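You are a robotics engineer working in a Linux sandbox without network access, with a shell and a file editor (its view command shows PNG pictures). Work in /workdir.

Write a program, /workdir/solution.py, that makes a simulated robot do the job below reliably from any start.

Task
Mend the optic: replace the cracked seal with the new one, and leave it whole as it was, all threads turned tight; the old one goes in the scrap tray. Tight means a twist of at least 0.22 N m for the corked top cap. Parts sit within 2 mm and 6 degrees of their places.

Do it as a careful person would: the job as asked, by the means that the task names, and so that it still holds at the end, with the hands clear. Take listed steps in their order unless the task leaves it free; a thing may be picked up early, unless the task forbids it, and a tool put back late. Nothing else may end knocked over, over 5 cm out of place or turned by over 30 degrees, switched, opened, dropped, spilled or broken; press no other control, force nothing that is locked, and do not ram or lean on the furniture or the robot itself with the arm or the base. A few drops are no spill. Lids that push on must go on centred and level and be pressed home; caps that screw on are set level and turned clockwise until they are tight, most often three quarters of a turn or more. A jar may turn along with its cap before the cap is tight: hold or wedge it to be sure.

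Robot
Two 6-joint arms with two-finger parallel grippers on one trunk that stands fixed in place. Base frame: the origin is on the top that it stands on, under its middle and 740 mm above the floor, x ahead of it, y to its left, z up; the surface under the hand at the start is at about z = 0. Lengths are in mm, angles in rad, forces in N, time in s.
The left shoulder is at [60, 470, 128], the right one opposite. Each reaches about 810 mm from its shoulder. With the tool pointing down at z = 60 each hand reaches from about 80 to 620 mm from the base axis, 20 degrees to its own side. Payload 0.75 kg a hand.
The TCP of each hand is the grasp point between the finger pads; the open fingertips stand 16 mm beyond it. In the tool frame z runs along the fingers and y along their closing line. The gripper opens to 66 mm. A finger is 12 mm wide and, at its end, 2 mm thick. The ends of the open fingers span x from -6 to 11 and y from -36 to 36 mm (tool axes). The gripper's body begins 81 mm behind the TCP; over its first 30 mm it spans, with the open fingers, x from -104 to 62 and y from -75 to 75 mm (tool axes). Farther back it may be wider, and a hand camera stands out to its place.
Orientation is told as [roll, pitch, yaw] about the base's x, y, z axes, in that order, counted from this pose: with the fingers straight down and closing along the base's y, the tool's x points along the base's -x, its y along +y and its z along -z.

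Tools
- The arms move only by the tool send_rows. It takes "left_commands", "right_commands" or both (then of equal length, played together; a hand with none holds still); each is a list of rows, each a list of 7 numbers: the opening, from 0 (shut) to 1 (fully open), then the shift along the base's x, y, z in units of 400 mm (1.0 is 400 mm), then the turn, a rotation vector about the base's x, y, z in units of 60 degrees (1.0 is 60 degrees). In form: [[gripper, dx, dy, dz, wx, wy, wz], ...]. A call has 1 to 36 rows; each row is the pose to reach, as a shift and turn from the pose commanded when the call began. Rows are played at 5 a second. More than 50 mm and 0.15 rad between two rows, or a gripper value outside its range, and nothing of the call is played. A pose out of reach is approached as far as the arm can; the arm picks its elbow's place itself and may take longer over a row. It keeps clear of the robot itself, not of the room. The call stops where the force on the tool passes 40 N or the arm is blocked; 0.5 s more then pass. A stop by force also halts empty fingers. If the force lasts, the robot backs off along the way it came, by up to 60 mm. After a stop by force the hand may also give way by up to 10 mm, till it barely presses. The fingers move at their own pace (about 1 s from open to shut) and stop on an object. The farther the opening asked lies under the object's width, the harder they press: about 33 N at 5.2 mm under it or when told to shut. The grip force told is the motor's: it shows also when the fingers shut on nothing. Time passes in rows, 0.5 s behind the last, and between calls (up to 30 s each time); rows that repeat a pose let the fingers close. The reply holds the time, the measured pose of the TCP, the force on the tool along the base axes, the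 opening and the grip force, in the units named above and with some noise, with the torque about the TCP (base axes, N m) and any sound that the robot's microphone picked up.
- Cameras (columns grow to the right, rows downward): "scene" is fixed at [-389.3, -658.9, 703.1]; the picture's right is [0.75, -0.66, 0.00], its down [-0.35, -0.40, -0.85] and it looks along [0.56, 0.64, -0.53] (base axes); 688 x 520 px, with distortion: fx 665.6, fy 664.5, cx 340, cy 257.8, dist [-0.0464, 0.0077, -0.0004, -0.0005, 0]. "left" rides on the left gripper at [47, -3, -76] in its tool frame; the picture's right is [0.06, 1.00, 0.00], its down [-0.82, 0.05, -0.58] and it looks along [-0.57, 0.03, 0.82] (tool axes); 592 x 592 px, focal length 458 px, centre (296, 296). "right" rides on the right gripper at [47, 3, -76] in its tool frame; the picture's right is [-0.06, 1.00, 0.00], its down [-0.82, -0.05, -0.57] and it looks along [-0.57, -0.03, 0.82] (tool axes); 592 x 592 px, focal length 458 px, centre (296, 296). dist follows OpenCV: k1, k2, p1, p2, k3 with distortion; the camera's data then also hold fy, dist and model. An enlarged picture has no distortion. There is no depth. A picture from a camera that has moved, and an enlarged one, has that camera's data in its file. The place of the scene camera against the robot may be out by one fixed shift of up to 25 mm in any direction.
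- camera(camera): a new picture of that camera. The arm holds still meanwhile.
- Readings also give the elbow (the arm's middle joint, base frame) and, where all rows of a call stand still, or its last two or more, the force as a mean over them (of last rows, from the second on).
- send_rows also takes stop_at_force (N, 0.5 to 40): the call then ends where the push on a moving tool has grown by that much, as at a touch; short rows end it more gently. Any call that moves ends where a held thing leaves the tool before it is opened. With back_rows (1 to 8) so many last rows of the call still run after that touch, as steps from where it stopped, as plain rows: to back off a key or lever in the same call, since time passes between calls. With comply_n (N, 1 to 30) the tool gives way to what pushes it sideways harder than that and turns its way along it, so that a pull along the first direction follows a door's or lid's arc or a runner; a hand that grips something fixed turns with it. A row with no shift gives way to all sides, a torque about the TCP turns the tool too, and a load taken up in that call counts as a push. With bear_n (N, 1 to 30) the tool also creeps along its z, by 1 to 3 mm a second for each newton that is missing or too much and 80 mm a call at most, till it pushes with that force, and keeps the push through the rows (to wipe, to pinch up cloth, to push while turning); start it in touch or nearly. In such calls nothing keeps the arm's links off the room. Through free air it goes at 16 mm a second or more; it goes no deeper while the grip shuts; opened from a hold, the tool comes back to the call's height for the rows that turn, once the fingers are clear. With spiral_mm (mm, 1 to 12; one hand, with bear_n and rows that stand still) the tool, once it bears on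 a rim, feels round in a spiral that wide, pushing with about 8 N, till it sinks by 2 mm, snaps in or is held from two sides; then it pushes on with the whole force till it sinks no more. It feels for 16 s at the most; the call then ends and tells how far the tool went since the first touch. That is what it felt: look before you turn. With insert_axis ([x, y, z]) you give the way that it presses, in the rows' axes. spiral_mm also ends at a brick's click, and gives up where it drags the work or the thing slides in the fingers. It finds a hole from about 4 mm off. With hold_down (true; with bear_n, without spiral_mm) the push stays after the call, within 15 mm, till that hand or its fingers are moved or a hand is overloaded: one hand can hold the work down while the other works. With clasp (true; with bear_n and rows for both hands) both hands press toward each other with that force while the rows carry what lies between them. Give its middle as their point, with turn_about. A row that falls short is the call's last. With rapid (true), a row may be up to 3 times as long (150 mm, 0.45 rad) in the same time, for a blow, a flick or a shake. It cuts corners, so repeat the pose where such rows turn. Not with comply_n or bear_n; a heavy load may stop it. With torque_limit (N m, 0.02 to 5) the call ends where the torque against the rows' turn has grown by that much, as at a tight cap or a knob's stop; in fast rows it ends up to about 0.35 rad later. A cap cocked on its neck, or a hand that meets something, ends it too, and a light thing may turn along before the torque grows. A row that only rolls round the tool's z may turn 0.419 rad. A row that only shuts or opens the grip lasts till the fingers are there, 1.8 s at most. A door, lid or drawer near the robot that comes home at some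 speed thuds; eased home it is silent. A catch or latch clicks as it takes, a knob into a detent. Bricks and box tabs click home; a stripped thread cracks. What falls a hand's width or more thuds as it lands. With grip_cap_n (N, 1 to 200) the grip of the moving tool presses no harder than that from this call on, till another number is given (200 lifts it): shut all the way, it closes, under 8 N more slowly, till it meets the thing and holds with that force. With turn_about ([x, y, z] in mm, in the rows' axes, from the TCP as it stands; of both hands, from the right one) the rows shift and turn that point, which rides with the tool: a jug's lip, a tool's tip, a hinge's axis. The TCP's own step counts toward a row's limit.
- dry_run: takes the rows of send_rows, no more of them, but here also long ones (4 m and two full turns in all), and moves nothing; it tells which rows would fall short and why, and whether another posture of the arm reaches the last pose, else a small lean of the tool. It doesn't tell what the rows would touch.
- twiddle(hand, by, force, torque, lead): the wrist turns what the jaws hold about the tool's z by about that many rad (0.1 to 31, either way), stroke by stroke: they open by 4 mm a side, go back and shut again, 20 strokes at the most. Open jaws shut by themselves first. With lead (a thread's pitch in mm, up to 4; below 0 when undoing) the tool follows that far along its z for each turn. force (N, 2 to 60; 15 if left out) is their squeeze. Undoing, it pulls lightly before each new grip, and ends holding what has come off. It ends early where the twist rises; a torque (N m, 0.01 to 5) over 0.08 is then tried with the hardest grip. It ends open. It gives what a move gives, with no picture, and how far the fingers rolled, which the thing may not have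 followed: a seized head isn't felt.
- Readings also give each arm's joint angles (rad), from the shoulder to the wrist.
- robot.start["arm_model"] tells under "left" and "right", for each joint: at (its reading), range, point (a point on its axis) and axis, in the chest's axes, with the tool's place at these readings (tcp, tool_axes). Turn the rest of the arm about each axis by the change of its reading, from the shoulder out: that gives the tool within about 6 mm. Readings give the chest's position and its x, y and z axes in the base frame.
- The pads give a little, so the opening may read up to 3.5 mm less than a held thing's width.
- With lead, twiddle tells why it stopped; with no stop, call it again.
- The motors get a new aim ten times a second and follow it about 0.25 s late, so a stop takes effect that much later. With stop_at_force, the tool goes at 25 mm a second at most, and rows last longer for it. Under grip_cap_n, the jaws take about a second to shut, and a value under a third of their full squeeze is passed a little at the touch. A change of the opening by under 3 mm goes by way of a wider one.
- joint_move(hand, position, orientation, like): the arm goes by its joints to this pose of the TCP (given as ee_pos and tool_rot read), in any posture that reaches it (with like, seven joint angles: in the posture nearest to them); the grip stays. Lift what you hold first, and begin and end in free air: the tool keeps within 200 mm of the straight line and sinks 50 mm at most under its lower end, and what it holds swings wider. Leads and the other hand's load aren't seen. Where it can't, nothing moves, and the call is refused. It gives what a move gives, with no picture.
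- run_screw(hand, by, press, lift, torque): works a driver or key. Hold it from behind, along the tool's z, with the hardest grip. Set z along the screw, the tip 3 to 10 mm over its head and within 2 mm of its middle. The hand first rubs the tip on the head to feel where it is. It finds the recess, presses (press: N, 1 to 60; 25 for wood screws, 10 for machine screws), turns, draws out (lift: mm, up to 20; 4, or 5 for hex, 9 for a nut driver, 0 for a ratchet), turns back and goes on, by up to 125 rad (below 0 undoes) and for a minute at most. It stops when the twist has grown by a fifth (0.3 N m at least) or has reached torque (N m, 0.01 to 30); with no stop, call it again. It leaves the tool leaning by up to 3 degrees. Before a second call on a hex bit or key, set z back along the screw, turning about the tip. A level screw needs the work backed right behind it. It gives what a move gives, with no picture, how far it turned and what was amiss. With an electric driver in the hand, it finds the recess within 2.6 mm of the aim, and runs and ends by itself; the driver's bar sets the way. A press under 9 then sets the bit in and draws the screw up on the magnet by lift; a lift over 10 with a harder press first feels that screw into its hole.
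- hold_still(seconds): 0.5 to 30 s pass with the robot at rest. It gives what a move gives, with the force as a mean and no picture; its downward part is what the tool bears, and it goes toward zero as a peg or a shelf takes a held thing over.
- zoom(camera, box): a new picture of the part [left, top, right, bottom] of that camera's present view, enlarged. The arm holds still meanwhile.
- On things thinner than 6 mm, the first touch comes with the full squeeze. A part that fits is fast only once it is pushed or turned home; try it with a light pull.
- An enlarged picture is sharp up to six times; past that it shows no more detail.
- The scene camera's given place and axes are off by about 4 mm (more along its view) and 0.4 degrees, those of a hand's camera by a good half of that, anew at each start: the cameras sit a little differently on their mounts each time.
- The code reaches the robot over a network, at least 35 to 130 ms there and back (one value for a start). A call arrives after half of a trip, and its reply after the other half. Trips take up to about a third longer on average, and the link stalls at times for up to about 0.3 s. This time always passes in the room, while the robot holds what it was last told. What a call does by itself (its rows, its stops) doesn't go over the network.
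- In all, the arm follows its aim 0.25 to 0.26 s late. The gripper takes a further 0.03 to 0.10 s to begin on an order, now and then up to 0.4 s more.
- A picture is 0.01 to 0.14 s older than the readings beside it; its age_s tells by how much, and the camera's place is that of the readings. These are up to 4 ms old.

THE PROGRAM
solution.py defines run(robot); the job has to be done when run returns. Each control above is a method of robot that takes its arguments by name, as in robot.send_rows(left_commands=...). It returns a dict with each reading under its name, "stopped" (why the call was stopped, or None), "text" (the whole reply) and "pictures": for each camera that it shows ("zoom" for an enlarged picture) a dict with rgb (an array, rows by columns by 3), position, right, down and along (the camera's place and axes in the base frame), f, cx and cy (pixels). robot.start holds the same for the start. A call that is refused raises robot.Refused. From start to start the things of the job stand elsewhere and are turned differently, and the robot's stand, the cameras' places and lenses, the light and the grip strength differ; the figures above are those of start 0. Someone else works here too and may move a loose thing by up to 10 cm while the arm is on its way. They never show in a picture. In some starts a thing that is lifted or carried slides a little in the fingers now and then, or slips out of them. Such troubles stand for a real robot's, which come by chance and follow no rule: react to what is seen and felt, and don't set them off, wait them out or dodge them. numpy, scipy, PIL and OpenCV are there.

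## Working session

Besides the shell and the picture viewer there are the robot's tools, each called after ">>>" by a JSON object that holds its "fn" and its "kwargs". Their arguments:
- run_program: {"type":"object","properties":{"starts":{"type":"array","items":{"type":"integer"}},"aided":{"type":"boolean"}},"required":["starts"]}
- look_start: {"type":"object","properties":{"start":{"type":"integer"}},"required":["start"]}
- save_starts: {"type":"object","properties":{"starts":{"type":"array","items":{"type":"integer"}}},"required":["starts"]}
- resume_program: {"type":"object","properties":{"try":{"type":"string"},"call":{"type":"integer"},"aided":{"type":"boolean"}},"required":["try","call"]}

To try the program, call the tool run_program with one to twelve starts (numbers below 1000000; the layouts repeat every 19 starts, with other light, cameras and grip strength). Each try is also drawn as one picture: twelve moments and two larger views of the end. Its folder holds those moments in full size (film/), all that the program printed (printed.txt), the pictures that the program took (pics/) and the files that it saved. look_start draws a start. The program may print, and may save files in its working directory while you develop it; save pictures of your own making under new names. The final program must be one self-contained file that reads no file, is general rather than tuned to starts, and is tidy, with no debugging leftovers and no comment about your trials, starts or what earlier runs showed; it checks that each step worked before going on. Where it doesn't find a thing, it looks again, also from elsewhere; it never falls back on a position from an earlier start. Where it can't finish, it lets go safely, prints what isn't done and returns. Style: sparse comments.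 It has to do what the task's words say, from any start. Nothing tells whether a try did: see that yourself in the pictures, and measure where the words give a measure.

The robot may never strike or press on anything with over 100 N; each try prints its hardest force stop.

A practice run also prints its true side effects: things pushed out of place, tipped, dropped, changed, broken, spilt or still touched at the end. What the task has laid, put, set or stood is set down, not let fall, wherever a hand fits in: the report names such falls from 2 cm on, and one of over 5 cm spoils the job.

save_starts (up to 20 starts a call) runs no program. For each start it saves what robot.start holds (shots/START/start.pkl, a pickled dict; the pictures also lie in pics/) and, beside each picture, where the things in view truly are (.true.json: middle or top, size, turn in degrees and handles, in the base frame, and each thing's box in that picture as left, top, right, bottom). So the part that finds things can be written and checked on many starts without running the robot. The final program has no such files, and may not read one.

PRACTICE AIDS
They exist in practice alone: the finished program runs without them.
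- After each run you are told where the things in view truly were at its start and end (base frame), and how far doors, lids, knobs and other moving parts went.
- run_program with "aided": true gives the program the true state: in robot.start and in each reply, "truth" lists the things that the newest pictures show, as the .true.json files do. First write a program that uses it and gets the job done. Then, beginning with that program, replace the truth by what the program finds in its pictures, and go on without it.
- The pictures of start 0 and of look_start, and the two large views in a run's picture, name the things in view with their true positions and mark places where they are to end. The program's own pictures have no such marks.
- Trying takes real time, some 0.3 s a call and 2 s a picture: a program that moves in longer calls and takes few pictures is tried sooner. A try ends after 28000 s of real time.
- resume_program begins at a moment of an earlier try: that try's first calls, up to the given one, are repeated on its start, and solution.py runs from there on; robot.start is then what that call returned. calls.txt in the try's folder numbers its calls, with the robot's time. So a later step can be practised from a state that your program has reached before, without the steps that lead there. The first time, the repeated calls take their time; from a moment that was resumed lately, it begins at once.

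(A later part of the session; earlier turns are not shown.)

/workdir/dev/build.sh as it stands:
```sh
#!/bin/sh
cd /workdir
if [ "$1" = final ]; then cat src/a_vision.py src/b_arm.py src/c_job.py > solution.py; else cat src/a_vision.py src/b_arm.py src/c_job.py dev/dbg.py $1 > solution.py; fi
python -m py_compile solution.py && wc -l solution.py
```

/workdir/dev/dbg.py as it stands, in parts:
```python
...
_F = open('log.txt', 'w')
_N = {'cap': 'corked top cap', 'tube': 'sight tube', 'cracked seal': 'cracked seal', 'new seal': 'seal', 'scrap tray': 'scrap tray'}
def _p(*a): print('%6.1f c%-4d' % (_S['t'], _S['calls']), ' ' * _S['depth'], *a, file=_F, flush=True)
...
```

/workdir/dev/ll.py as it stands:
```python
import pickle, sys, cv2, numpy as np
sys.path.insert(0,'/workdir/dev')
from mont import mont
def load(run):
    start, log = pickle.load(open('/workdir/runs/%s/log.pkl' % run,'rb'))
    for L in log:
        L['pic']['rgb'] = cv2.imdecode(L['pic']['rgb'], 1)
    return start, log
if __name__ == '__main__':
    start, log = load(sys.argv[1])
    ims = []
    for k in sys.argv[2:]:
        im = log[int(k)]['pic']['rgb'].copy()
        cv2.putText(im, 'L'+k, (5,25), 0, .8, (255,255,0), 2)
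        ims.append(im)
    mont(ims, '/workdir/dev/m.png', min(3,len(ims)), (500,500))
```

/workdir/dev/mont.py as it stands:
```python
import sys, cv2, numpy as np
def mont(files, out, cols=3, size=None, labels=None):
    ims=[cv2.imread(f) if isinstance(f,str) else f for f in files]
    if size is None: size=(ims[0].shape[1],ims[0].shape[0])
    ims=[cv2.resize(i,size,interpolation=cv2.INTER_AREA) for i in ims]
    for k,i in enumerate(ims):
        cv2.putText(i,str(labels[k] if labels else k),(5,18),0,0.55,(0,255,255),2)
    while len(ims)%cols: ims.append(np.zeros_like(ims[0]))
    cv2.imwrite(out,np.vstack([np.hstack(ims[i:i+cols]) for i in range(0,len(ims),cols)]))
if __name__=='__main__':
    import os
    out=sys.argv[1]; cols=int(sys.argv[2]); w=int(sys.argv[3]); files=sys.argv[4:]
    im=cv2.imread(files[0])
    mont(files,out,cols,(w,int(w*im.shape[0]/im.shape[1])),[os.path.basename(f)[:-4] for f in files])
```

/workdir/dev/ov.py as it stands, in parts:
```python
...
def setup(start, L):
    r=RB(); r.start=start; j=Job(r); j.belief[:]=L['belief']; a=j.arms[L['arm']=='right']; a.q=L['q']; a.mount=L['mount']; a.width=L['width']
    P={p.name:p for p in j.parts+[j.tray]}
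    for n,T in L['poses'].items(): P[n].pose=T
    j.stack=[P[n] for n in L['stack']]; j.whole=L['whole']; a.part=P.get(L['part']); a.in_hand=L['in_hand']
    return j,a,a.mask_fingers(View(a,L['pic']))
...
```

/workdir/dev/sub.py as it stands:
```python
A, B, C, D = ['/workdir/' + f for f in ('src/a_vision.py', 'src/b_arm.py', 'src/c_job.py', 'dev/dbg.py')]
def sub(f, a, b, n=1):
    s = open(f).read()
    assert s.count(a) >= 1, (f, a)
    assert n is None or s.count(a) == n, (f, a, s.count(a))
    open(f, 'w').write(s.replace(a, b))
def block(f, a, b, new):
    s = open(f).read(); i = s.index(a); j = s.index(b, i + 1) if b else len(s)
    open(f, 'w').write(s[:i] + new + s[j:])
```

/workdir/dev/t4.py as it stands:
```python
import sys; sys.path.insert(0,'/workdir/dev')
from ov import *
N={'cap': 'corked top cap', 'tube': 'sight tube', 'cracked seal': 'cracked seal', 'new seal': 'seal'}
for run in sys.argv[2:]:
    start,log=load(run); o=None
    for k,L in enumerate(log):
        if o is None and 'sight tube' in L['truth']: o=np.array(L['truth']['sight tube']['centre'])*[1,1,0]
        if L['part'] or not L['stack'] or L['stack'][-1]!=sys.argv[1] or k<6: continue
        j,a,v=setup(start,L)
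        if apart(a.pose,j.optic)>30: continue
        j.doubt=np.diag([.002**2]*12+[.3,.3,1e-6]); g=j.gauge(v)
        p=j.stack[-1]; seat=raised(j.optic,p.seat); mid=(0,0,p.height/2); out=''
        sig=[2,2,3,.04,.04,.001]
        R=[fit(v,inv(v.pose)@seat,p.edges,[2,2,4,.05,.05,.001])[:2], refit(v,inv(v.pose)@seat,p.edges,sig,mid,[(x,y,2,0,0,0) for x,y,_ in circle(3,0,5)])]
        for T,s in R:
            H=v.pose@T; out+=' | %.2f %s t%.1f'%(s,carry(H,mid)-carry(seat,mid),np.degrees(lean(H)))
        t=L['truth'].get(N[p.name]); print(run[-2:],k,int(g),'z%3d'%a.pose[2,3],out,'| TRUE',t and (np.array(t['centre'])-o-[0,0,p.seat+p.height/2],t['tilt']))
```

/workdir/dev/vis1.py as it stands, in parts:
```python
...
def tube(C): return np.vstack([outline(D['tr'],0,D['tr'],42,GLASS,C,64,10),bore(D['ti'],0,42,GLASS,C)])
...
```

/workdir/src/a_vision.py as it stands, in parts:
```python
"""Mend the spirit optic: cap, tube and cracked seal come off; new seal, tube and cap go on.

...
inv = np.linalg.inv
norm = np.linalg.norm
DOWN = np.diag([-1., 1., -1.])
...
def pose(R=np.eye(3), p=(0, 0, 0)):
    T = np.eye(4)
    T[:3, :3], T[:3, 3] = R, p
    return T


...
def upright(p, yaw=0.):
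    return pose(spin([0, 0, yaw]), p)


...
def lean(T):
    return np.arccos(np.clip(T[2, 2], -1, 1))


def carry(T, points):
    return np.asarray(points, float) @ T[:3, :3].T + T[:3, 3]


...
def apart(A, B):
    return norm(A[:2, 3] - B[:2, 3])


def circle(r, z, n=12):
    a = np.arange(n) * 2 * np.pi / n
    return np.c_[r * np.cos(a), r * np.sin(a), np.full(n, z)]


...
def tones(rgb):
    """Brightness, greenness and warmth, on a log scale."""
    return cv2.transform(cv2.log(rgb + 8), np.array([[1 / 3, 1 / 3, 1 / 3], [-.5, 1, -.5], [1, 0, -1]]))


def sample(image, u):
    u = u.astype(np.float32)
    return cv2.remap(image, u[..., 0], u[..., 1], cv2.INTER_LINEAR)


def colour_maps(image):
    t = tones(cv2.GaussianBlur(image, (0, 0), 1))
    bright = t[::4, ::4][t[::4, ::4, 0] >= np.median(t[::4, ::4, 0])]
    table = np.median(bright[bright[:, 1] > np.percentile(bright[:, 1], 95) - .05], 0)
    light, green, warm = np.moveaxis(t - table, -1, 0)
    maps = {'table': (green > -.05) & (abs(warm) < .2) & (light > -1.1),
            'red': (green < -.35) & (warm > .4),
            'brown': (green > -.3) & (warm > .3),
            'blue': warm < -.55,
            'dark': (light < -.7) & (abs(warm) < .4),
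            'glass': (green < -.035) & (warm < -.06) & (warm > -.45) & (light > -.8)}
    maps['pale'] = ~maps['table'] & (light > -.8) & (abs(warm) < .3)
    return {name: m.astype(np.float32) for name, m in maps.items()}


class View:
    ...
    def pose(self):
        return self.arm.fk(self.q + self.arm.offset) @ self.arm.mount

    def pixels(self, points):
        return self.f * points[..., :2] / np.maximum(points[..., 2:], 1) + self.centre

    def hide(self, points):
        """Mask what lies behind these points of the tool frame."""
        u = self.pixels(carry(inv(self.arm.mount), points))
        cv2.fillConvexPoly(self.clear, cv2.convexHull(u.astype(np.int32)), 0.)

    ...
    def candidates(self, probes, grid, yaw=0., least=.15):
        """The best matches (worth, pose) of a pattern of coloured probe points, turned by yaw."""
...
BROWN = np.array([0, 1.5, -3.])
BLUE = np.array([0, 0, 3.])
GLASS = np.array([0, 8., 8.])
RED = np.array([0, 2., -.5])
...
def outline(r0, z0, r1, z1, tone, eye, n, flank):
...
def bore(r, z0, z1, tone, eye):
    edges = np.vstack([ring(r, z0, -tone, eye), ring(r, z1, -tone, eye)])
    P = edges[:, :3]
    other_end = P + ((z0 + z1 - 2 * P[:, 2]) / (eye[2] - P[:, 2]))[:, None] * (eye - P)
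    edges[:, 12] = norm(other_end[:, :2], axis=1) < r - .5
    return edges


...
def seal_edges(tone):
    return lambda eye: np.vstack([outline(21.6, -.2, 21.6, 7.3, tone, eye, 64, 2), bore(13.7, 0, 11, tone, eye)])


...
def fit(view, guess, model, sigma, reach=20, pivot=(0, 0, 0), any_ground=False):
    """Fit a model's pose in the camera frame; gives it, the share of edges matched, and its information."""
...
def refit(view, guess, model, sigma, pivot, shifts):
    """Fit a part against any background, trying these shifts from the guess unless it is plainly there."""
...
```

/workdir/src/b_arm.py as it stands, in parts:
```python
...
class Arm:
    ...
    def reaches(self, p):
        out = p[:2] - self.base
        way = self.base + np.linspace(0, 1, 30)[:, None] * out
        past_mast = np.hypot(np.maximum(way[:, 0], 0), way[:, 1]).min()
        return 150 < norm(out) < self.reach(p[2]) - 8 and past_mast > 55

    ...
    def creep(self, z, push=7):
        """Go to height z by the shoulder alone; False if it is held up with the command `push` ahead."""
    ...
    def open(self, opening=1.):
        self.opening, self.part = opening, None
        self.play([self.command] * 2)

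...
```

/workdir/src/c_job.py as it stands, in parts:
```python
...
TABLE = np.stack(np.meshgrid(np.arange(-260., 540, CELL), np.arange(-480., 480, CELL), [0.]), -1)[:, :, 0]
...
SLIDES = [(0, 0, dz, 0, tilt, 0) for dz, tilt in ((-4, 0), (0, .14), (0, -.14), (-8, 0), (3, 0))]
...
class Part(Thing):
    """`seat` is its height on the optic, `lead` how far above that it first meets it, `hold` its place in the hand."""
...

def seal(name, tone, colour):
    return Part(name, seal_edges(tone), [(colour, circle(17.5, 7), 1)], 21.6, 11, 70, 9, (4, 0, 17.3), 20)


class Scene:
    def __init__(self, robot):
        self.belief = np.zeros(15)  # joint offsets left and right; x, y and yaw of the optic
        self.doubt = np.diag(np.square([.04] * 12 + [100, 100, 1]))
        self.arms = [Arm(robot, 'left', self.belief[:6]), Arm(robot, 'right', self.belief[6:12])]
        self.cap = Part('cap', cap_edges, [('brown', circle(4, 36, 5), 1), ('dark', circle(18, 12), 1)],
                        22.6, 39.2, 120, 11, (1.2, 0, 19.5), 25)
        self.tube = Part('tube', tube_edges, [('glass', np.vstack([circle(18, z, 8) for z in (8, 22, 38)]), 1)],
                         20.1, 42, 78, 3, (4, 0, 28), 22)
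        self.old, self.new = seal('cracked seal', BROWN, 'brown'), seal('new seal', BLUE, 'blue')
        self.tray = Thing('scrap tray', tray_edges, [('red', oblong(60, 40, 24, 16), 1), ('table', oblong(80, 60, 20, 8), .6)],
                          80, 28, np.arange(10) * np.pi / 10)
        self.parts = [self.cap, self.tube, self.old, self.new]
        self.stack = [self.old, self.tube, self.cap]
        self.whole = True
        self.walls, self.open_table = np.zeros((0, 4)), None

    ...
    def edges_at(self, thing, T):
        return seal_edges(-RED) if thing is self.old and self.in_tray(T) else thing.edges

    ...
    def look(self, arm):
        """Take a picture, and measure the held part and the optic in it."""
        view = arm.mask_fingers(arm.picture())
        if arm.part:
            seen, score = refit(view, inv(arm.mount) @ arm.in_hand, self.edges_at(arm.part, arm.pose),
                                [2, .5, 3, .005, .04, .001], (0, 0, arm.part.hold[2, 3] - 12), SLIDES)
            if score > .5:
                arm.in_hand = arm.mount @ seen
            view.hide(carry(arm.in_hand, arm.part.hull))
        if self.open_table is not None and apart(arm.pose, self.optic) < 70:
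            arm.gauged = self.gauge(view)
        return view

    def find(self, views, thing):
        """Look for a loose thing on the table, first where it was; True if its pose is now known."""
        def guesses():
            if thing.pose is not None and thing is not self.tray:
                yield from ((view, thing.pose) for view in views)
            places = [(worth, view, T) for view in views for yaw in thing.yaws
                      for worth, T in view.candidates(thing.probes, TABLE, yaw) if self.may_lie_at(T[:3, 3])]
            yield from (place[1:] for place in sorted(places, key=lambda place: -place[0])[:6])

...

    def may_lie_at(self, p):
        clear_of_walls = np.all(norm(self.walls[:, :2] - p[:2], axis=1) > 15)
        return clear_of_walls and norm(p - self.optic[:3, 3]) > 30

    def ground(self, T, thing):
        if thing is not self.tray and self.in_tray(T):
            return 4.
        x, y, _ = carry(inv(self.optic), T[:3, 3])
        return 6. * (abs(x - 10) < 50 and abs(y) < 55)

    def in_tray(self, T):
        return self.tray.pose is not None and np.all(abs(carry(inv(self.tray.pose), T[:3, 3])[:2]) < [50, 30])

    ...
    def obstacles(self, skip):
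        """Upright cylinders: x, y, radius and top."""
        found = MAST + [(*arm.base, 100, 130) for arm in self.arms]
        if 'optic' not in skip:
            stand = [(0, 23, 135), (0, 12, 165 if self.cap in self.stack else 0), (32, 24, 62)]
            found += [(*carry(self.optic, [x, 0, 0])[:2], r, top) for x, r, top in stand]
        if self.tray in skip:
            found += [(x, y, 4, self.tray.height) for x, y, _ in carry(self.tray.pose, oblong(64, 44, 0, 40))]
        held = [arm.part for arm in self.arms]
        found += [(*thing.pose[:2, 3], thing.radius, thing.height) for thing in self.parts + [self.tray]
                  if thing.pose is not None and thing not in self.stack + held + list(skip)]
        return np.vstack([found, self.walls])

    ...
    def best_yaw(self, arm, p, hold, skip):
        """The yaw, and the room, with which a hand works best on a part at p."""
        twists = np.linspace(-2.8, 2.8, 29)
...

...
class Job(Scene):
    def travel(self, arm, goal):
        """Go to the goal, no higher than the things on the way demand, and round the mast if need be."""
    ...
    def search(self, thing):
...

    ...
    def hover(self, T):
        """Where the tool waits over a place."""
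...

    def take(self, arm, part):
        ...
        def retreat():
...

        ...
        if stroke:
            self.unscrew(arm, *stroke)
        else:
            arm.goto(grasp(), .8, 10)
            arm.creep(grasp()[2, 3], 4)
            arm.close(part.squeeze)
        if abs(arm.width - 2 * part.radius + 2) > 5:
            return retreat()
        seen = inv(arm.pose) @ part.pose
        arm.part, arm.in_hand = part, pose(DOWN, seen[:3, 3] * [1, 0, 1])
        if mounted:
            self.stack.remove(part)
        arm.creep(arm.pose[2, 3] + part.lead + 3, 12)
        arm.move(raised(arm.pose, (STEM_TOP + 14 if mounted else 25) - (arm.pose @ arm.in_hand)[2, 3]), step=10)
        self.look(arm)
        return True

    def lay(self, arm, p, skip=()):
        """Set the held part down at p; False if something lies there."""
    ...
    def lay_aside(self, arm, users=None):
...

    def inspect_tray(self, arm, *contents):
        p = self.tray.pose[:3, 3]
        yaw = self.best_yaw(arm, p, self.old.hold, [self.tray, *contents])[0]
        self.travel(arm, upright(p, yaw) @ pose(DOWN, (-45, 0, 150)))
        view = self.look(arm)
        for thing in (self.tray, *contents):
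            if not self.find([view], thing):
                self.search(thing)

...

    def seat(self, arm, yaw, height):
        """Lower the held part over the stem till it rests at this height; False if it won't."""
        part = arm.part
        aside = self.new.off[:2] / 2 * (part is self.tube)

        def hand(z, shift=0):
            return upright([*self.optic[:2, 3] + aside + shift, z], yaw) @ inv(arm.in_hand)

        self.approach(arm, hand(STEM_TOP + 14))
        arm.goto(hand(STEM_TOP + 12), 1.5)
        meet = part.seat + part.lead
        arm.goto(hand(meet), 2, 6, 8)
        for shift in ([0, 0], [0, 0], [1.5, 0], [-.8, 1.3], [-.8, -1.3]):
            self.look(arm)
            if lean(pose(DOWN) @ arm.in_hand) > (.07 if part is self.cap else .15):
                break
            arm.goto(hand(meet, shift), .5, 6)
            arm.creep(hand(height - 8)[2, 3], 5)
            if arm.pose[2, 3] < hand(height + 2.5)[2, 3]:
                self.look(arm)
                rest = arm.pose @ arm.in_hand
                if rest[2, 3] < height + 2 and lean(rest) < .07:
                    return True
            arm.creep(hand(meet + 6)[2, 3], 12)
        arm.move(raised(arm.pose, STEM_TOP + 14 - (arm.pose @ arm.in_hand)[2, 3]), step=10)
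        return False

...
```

View /workdir/dev/m.png

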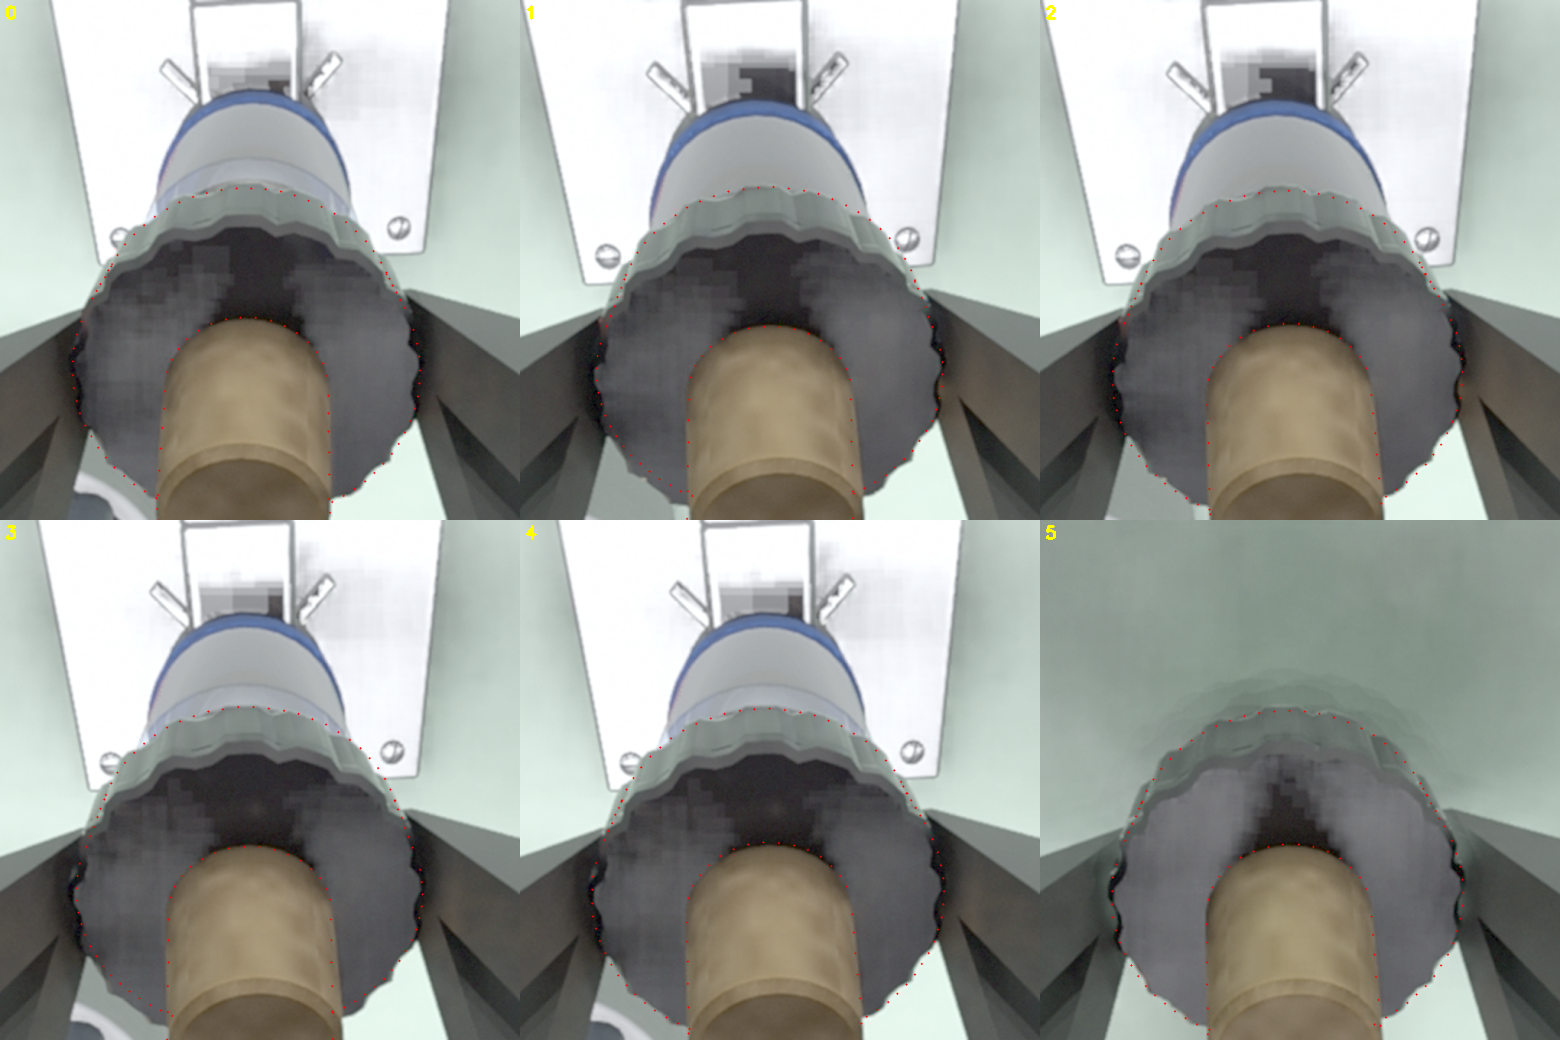

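```bash
cd /workdir && cat > dev/t9.py <<'E'
import sys,glob; sys.path.insert(0,'/workdir/dev')
from ov import *
np.set_printoptions(precision=2)
S={}
for d in sorted(glob.glob('/workdir/runs/026_start*')):
    run=d.split('/')[-1]; start,log=load(run)
    for k,L in enumerate(log):
        if not L['part']: continue
        j,a,v=setup(start,L); row=[]
        for sig in ([2,.5,3,.005,.04,.001],[2,.8,3,.02,.04,.001]):
            T,s=refit(v,inv(a.mount)@a.in_hand,j.edges_at(a.part,a.pose),sig,(0,0,a.part.hold[2,3]-12),SLIDES); H=a.mount@T
            t=L['truth'].get({'cap': 'corked top cap', 'tube': 'sight tube', 'cracked seal': 'cracked seal', 'new seal': 'seal'}[L['part']],{}).get('tilt',0)
            row+=[s,H[1,3],np.degrees(H[0,2]),np.degrees(H[1,2]),np.degrees(lean(a.pose@H))-t]
        S.setdefault(L['part'],[]).append(row)
for n,R in S.items():
    R=np.array(R); print(n,len(R)); print(' mean',R.mean(0)); print(' sd  ',R.std(0)); print(' max ',abs(R).max(0))
E
python dev/t9.py
```

```text
cap 50
 mean [ 0.68  0.03 -0.88  0.01  0.33  0.69 -0.02 -0.77  0.14  0.2 ]
 sd   [0.05 0.28 1.61 0.14 1.32 0.04 0.22 1.31 0.53 0.89]
 max  [0.76 0.66 7.8  0.57 6.64 0.78 0.41 7.08 1.81 4.02]
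tube 44
 mean [ 0.94  0.01 -0.07 -0.03  0.09  0.95  0.01 -0.06 -0.08  0.09]
 sd   [0.05 0.14 0.41 0.23 0.48 0.05 0.13 0.4  0.46 0.46]
 max  [1.   0.25 1.25 0.6  0.89 1.   0.26 1.24 0.99 0.91]
cracked seal 29
 mean [ 0.93  0.04 -0.18 -0.   -0.22  0.93  0.04 -0.2  -0.01 -0.2 ]
 sd   [0.05 0.15 0.9  0.05 0.6  0.05 0.15 0.91 0.26 0.63]
 max  [1.   0.29 2.42 0.13 1.17 1.   0.3  2.42 0.56 1.19]
new seal 29
 mean [ 0.85 -0.05 -0.85 -0.01 -0.11  0.85 -0.06 -0.86 -0.03 -0.1 ]
 sd   [0.08 0.15 0.38 0.05 0.71 0.08 0.15 0.38 0.19 0.69]
 max  [0.98 0.31 1.62 0.12 1.32 0.98 0.3  1.62 0.39 1.3 ]
```

```bash
cd /workdir && cat > /tmp/e.py <<'E'
import sys; sys.path.insert(0,'/workdir/dev')
from sub import *
sub(C, "[2, .5, 3, .005, .04, .001]", "[2, .8, 3, .02, .04, .001]")
sub(C, '''def seal(name, tone, colour):
    return Part(name, seal_edges(tone), [(colour, circle(17.5, 7), 1)], 21.6, 11, 70, 9, (4, 0, 17.3), 20)''',
'''def seal(name, tone, colour, depth):
    return Part(name, seal_edges(tone), [(colour, circle(17.5, 7), 1)], 21.6, 11, 70, 9, (4, 0, depth), 20)''')
sub(C, "seal('cracked seal', BROWN, 'brown'), seal('new seal', BLUE, 'blue')", "seal('cracked seal', BROWN, 'brown', 18.7), seal('new seal', BLUE, 'blue', 17.3)")
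sub(C, '''        seen = inv(arm.pose) @ part.pose
        arm.part, arm.in_hand = part, pose(DOWN, seen[:3, 3] * [1, 0, 1])
        if mounted:
            self.stack.remove(part)
        arm.creep(arm.pose[2, 3] + part.lead + 3, 12)
''', '''        seen, low = inv(arm.pose) @ part.pose, arm.pose[2, 3]
        if not arm.creep(low + part.lead + 3, 12) and mounted:
            part.hold[2, 3] += .7  # the fingertips may have caught what is below
            arm.creep(low, 4)
            return retreat()
        arm.part, arm.in_hand = part, pose(DOWN, seen[:3, 3] * [1, 0, 1])
        if mounted:
            self.stack.remove(part)
''')
block(C, "    def inspect_tray(", "    def seat(", '''    def inspect_tray(self, arm):
        for height in (150, 175, 130):
            was = self.tray.pose
            yaw = self.best_yaw(arm, was[:3, 3], self.old.hold, [self.tray, self.old])[0]
            self.travel(arm, upright(was[:3, 3], yaw) @ pose(DOWN, (-45, 0, height)))
            view = self.look(arm)
            if not self.find([view], self.tray):
                self.search(self.tray)
            elif apart(was, self.tray.pose) < 30:
                break
        return view

    def scrap(self, arm):
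        self.inspect_tray(arm)
        if arm.reaches(self.hover(self.tray.pose)) and self.lay(arm, np.r_[self.tray.pose[:2, 3], 4], [self.tray]):
            if not self.find([self.inspect_tray(arm)], self.old):
                self.search(self.old)
            return self.in_tray(self.old.pose)
        self.lay_aside(arm)
        return False

''')
E
python /tmp/e.py
cat > dev/t10.py <<'E'
import sys,glob,pickle; sys.path.insert(0,'/workdir/dev')
from ov import *
np.set_printoptions(precision=2)
data=[]
for d in sorted(glob.glob('/workdir/runs/02[46]_start*')):
    run=d.split('/')[-1]; start,log=load(run); n=0
    for k,L in enumerate(log):
        if L['part']=='tube' or 'tube' in L['stack'] or L['poses']['tube'] is None: continue
        j,a,v=setup(start,L)
        if a.part: v.hide(carry(a.in_hand,a.part.hull))
        G=inv(v.pose)@j.tube.pose; P=carry(G,np.vstack([circle(22,z,8) for z in (0,22,42)])); u=v.pixels(P)
        if P[:,2].min()<1 or u.min()<10 or u.max()>580 or sample(v.clear,u[None]).min()<1: continue
        data.append((run,k,start,L)); n+=1
pickle.dump(data,open('/tmp/tubeviews.pkl','wb')); print(len(data))
ims=[];labs=[]
for run,k,start,L in data[::max(1,len(data)//48)][:48]:
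    j,a,v=setup(start,L); G=inv(v.pose)@j.tube.pose; c=v.pixels(carry(G,[0,0,21])); r=int(50*v.f/G[2,3])
    im=cv2.getRectSubPix(L['pic']['rgb'][...,::-1].copy(),(2*r,2*r),tuple(map(float,c))); ims.append(im); labs.append('%s:%d'%(run[-2:],k))
mont(ims,'dev/m.png',12,(130,130),labs)
E
python dev/t10.py
```

```text
105
```

View /workdir/dev/m.png

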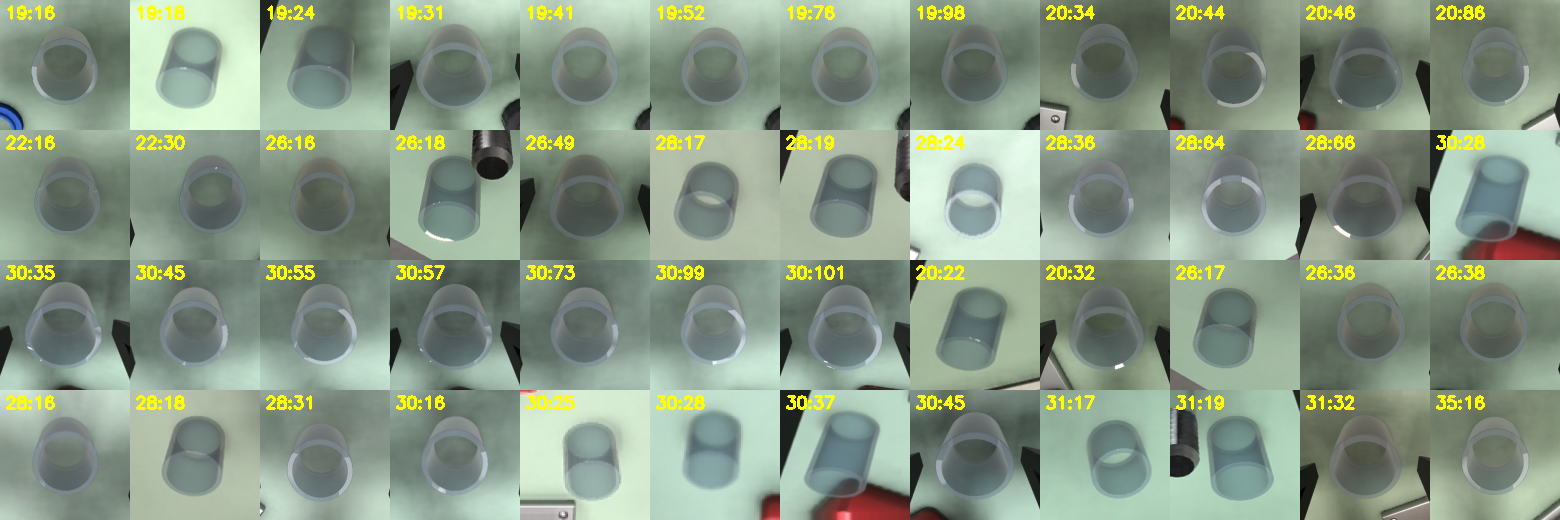

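```bash
cd /workdir && cat > dev/t11.py <<'E'
import sys,glob,pickle; sys.path.insert(0,'/workdir/dev')
import ov
from ov import *
np.set_printoptions(precision=2)
data=pickle.load(open('/tmp/tubeviews.pkl','rb'))
def model(tone): return lambda eye: np.vstack([outline(20.1, 0, 20.1, 42, tone, eye, 64, 10), bore(16.85, 0, 42, tone, eye)])
S=[];Cn=[]
rng=np.random.default_rng(0)
for run,k,start,L in data:
    j,a,v=setup(start,L)
    if a.part: v.hide(carry(a.in_hand,a.part.hull))
    G=inv(v.pose)@j.tube.pose
    sig=[12,12,6,.03,.03,.001]
    ref=max((fit(v,G,model(np.array(t,float)),sig,30,(0,0,0),g) for t,g in (([0,8,8],1),([0,16,4],1))),key=lambda r:r[1])[0]
    G2=ref@pose(p=np.r_[rng.normal(0,4,2),0])
    R=[fit(v,G2,model(np.array(t,float)),sig,30,(0,0,0),g) for t,g in (([0,8,8],0),([0,16,4],0),([0,14,6],0),([0,20,4],0),([0,16,4],1),([0,14,6],1))]
    S.append([[r[1],norm(r[0][:3,3]-ref[:3,3])] for r in R])
    t = tones(cv2.GaussianBlur(v.image, (0, 0), 1))
    bright = t[::4, ::4][t[::4, ::4, 0] >= np.median(t[::4, ::4, 0])]
    table = np.median(bright[bright[:, 1] > np.percentile(bright[:, 1], 95) - .05], 0)
    light, green, warm = np.moveaxis(t - table, -1, 0)
    row=[norm(G[:3,3])]
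    for m in ((green < -.035) & (warm < -.06) & (warm > -.45) & (light > -.8),
              (green < -.035) & (warm < -.0) & (warm > -.45) & (light > -1),
              (green + .3*warm < -.06) & (warm < .05) & (warm > -.45) & (light > -1),
              (green < -.045) & (warm < .08) & (warm > -.45) & (light > -1)):
        v.colours['glass']=np.float32(m)
        c=v.candidates(j.tube.probes,TABLE); p=(v.pose@ref)[:2,3]
        rank=[i for i,(w,T) in enumerate(c) if norm(T[:2,3]-p)<15]
        row.append(rank[0] if rank else 9)
    Cn.append(row)
S=np.array(S); print('mean',S[:,:,0].mean(0),'\np10',np.percentile(S[:,:,0],10,axis=0),'\nmin',S[:,:,0].min(0),'\nerr>3',(S[:,:,1]>3).sum(0))
Cn=np.array(Cn)
for nm,m in (('near',Cn[:,0]<200),('far',Cn[:,0]>=200)): print(nm,m.sum(),'first',(Cn[m,1:]==0).sum(0),'any',(Cn[m,1:]<9).sum(0))
E
python dev/t11.py
```

```text
mean [0.87 0.95 0.96 0.96 0.92 0.92] 
p10 [0.61 0.9  0.91 0.9  0.83 0.83] 
min [0.46 0.75 0.66 0.76 0.78 0.78] 
err>3 [8 3 5 3 5 5]
near 72 first [69 72 65 53] any [69 72 72 69]
far 33 first [24 22 11  1] any [24 24 21  1]
```

```bash
cd /workdir && cat > /tmp/e.py <<'E'
import sys; sys.path.insert(0,'/workdir/dev')
from sub import *
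sub(A, "GLASS = np.array([0, 8., 8.])", "GLASS = np.array([0, 16., 4.])")
sub(A, "(warm < -.06) & (warm > -.45) & (light > -.8)}", "(warm < 0) & (warm > -.45) & (light > -1)}")
sub(C, "key=lambda place: -place[0])[:6])", "key=lambda place: -place[0])[:12])")
E
python /tmp/e.py
cat > dev/t12.py <<'E'
import sys,glob,pickle; sys.path.insert(0,'/workdir/dev')
from ov import *
np.set_printoptions(precision=2)
data=pickle.load(open('/tmp/tubeviews.pkl','rb')); ims=[];labs=[]
for run,k,start,L in data:
    j,a,v=setup(start,L)
    if a.part: v.hide(carry(a.in_hand,a.part.hull))
    was=j.tube.pose; j.tube.pose=None; ok=j.find([v],j.tube)
    if not ok or apart(was,j.tube.pose)>25:
        c=v.candidates(j.tube.probes,TABLE); print(run,k,ok,was[:2,3],ok and j.tube.pose[:2,3],[(round(w,2),T[:2,3]) for w,T in c])
        im=L['pic']['rgb'][...,::-1].copy(); im[v.colours['glass']>0,2]=255; ims.append(im); labs.append('%s:%d'%(run[-2:],k))
mont(ims[:10],'dev/m.png',5,(320,320),labs)
E
python dev/t12.py
```

```text
024_start19 17 False [  85.84 -202.34] False [(np.float64(0.31), array([132., -28.])), (np.float64(0.24), array([ 12., -24.])), (np.float64(0.23), array([104., -60.]))]
024_start22 23 False [278.51 -24.37] False []
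024_start28 22 False [219.38 165.99] False [(np.float64(0.54), array([-176., -304.])), (np.float64(0.53), array([-200., -340.])), (np.float64(0.53), array([-152., -272.]))]
024_start28 25 False [219.38 165.99] False [(np.float64(0.18), array([108.,  36.]))]
024_start30 28 False [206.97  24.38] False [(np.float64(0.41), array([ 144., -128.])), (np.float64(0.26), array([148., -88.])), (np.float64(0.26), array([ 184., -124.]))]
026_start30 25 False [207.66  25.75] False [(np.float64(0.44), array([112., 304.])), (np.float64(0.38), array([ 444., -236.])), (np.float64(0.36), array([ 416., -132.]))]
026_start30 28 False [207.66  25.75] False [(np.float64(0.37), array([-260.,  412.])), (np.float64(0.35), array([-236.,  380.])), (np.float64(0.34), array([-80., 168.]))]
026_start30 30 True [207.66  25.75] [ 269.12 -192.76] [(np.float64(0.19), array([200., -92.])), (np.float64(0.15), array([ 268., -188.]))]
026_start30 37 False [207.66  25.75] False [(np.float64(0.44), array([ 148., -132.])), (np.float64(0.27), array([148., -92.])), (np.float64(0.26), array([ 188., -128.]))]
```

View /workdir/dev/m.png

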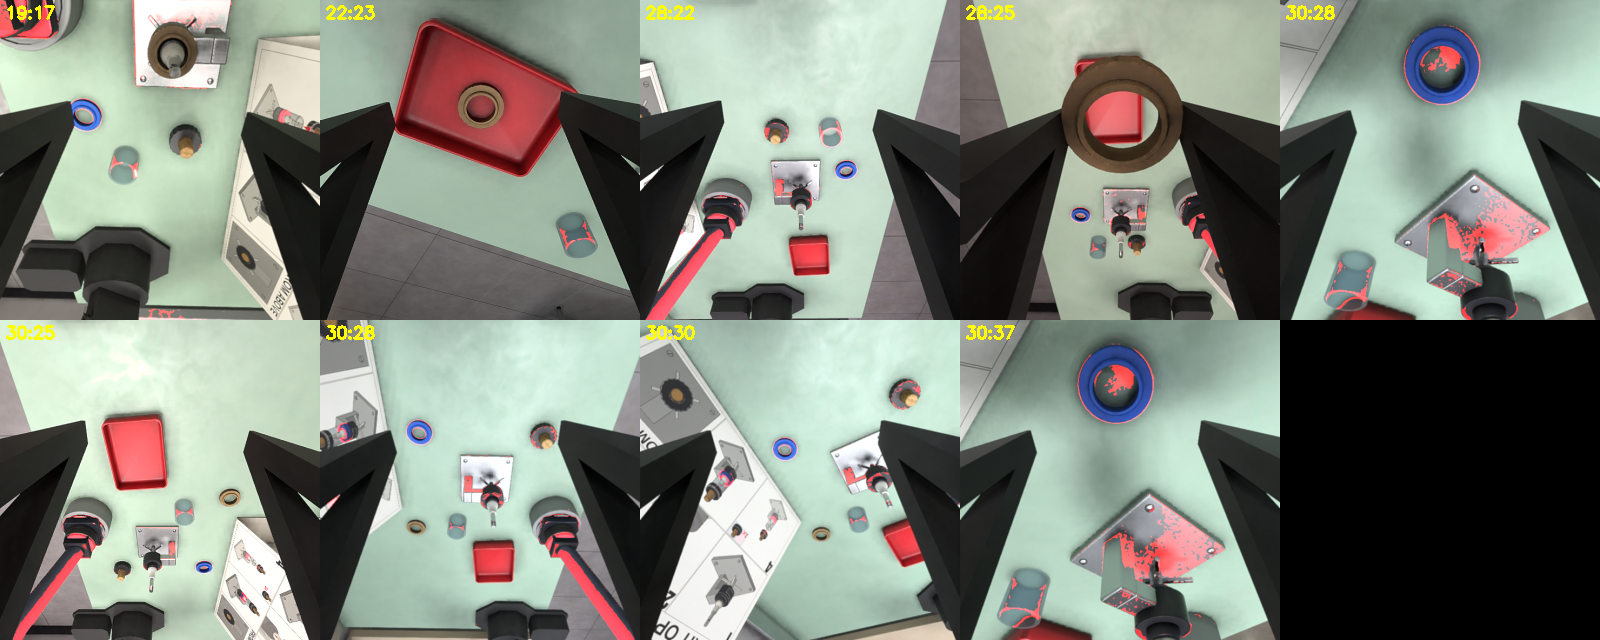

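```bash
cd /workdir && cat > dev/t13.py <<'E'
import sys,glob,pickle; sys.path.insert(0,'/workdir/dev')
from ov import *
np.set_printoptions(precision=2)
data=pickle.load(open('/tmp/tubeviews.pkl','rb')); X=[];Y=[]
for run,k,start,L in data:
    j,a,v=setup(start,L)
    G=inv(v.pose)@j.tube.pose
    if norm(G[:3,3])<200: continue
    T,s,_=fit(v,G,tube_edges,[12,12,6,.03,.03,.001],30)
    t = tones(cv2.GaussianBlur(v.image, (0, 0), 1))
    bright = t[::4, ::4][t[::4, ::4, 0] >= np.median(t[::4, ::4, 0])]
    table = np.median(bright[bright[:, 1] > np.percentile(bright[:, 1], 95) - .05], 0)
    x=sample(t-np.float32(table),v.pixels(carry(T,j.tube.probes[0][1]))[None])[0]; y=sample(t-np.float32(table),v.pixels(carry(T,circle(50,0,16)))[None])[0]
    print(run[-2:],k,int(norm(G[:3,3])),round(s,2),np.percentile(x,25,axis=0),np.percentile(x,75,axis=0),'out',np.median(y,0))
E
python dev/t13.py | awk 'NR%2==1'
```

```text
19 17 372 0.9 [-0.4  -0.04 -0.12] [-0.26 -0.01 -0.07] out [ 0.05 -0.   -0.  ]
19 19 275 0.96 [-0.45 -0.04 -0.16] [-0.26 -0.02 -0.1 ] out [ 0.05  0.   -0.  ]
22 23 376 1.0 [-0.53 -0.03 -0.2 ] [-0.34 -0.01 -0.12] out [ 0.02  0.01 -0.  ]
26 18 256 0.86 [-0.49 -0.04 -0.13] [-0.29 -0.01 -0.07] out [ 0. -0.  0.]
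28 18 292 1.0 [-0.41 -0.05 -0.14] [-0.31 -0.01 -0.1 ] out [ 0.02 -0.    0.  ]
28 22 466 0.9 [-0.41 -0.04 -0.12] [-0.36 -0.02 -0.07] out [ 0.03 -0.   -0.  ]
28 25 674 1.0 [-0.54 -0.03 -0.17] [-0.37 -0.02 -0.11] out [-0.02  0.   -0.  ]
20 22 386 1.0 [-0.48 -0.04 -0.22] [-0.28 -0.02 -0.14] out [ 0.03  0.   -0.  ]
26 18 260 0.96 [-0.48 -0.04 -0.14] [-0.28 -0.01 -0.1 ] out [ 0.01 -0.    0.  ]
28 18 287 0.96 [-0.41 -0.05 -0.14] [-0.28 -0.01 -0.11] out [ 0.02 -0.01 -0.  ]
30 21 205 0.92 [-0.53 -0.06 -0.12] [-0.29 -0.03 -0.08] out [ 0.09 -0.   -0.  ]
30 27 539 1.0 [-0.42 -0.04 -0.13] [-0.3  -0.01 -0.09] out [ 0.  0. -0.]
30 30 571 1.0 [-0.5  -0.03 -0.14] [-0.34 -0.   -0.1 ] out [-0.03  0.01 -0.  ]
31 17 346 0.99 [-0.41 -0.05 -0.12] [-0.28 -0.03 -0.09] out [-0.01 -0.01  0.  ]
31 19 245 1.0 [-0.44 -0.04 -0.16] [-0.26 -0.02 -0.11] out [-0.14 -0.01  0.  ]
36 17 391 1.0 [-0.41 -0.04 -0.13] [-0.29 -0.02 -0.09] out [ 0.03 -0.   -0.  ]
36 19 314 1.0 [-0.43 -0.04 -0.17] [-0.31 -0.03 -0.11] out [ 0.06 -0.   -0.  ]
```

```bash
cd /workdir && cat > /tmp/e.py <<'E'
import sys; sys.path.insert(0,'/workdir/dev')
from sub import *
sub(A, "(green < -.035) & (warm < 0) & (warm > -.45) & (light > -1)}", "(green + warm / 2 < -.04) & (abs(warm + .17) < .18) & (abs(light + .6) < .42)}")
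sub(C, "if self.may_lie_at(T[:3, 3])]", "if self.may_lie_at(thing, T)]")
block(C, "    def may_lie_at(", "    def ground(", '''    def may_lie_at(self, thing, T):
        others = [part.pose for part in self.loose(self.parts) if part is not thing and thing is not self.tray]
        clear_of_walls = np.all(norm(self.walls[:, :2] - T[:2, 3], axis=1) > 15)
        return clear_of_walls and all(apart(T, other) > 30 for other in others + [self.optic])

    def loose(self, things):
        held = [arm.part for arm in self.arms]
        return [thing for thing in things if thing.pose is not None and thing not in self.stack + held]

''')
block(C, "        held = [arm.part for arm in self.arms]\n        found +=", "        return np.vstack([found, self.walls])", '''        found += [(*thing.pose[:2, 3], thing.radius, thing.height)
                  for thing in self.loose(self.parts + [self.tray]) if thing not in skip]
''')
E
python /tmp/e.py; python dev/t12.py; python dev/t4.py tube 026_start20 026_start36 | cut -c1-200 | head -30
```

```text
026_start30 45 False [209.08  24.96] False [(np.float64(0.39), array([200.,  32.]))]
20 12 1 z162  | 0.87 [-0.5  0.3 -0.3] t0.7 | 0.96 [-0.5  0.3 -0.2] t0.7 | TRUE (array([0., 0., 0.]), 0)
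20 13 1 z116  | 0.88 [-0.7  0.6 -0.4] t0.7 | 0.92 [-0.7  0.5 -0.3] t0.7 | TRUE (array([0., 0., 0.]), 0)
20 37 1 z140  | 0.68 [1.6 0.8 2.2] t4.1 | 0.93 [ 0.4 -1.1  0.1] t0.2 | TRUE (array([ 0., -1.,  0.]), 0)
36 12 1 z162  | 0.85 [ 0.1  0.2 -0.2] t0.2 | 0.91 [ 0.1  0.2 -0. ] t0.1 | TRUE (array([0., 0., 0.]), 0)
36 13 1 z115  | 0.90 [-0.4  0.4 -0.9] t0.3 | 0.92 [-0.3  0.4 -0.7] t0.2 | TRUE (array([0., 0., 0.]), 0)
36 37 1 z138  | 0.70 [ 0.2 -1.9  0.4] t3.7 | 0.88 [-0.4 -0.8 -0.1] t0.2 | TRUE (array([ 0., -1.,  0.]), 0)
```

```bash
cd /workdir && dev/build.sh
```

```text
1256 solution.py
```

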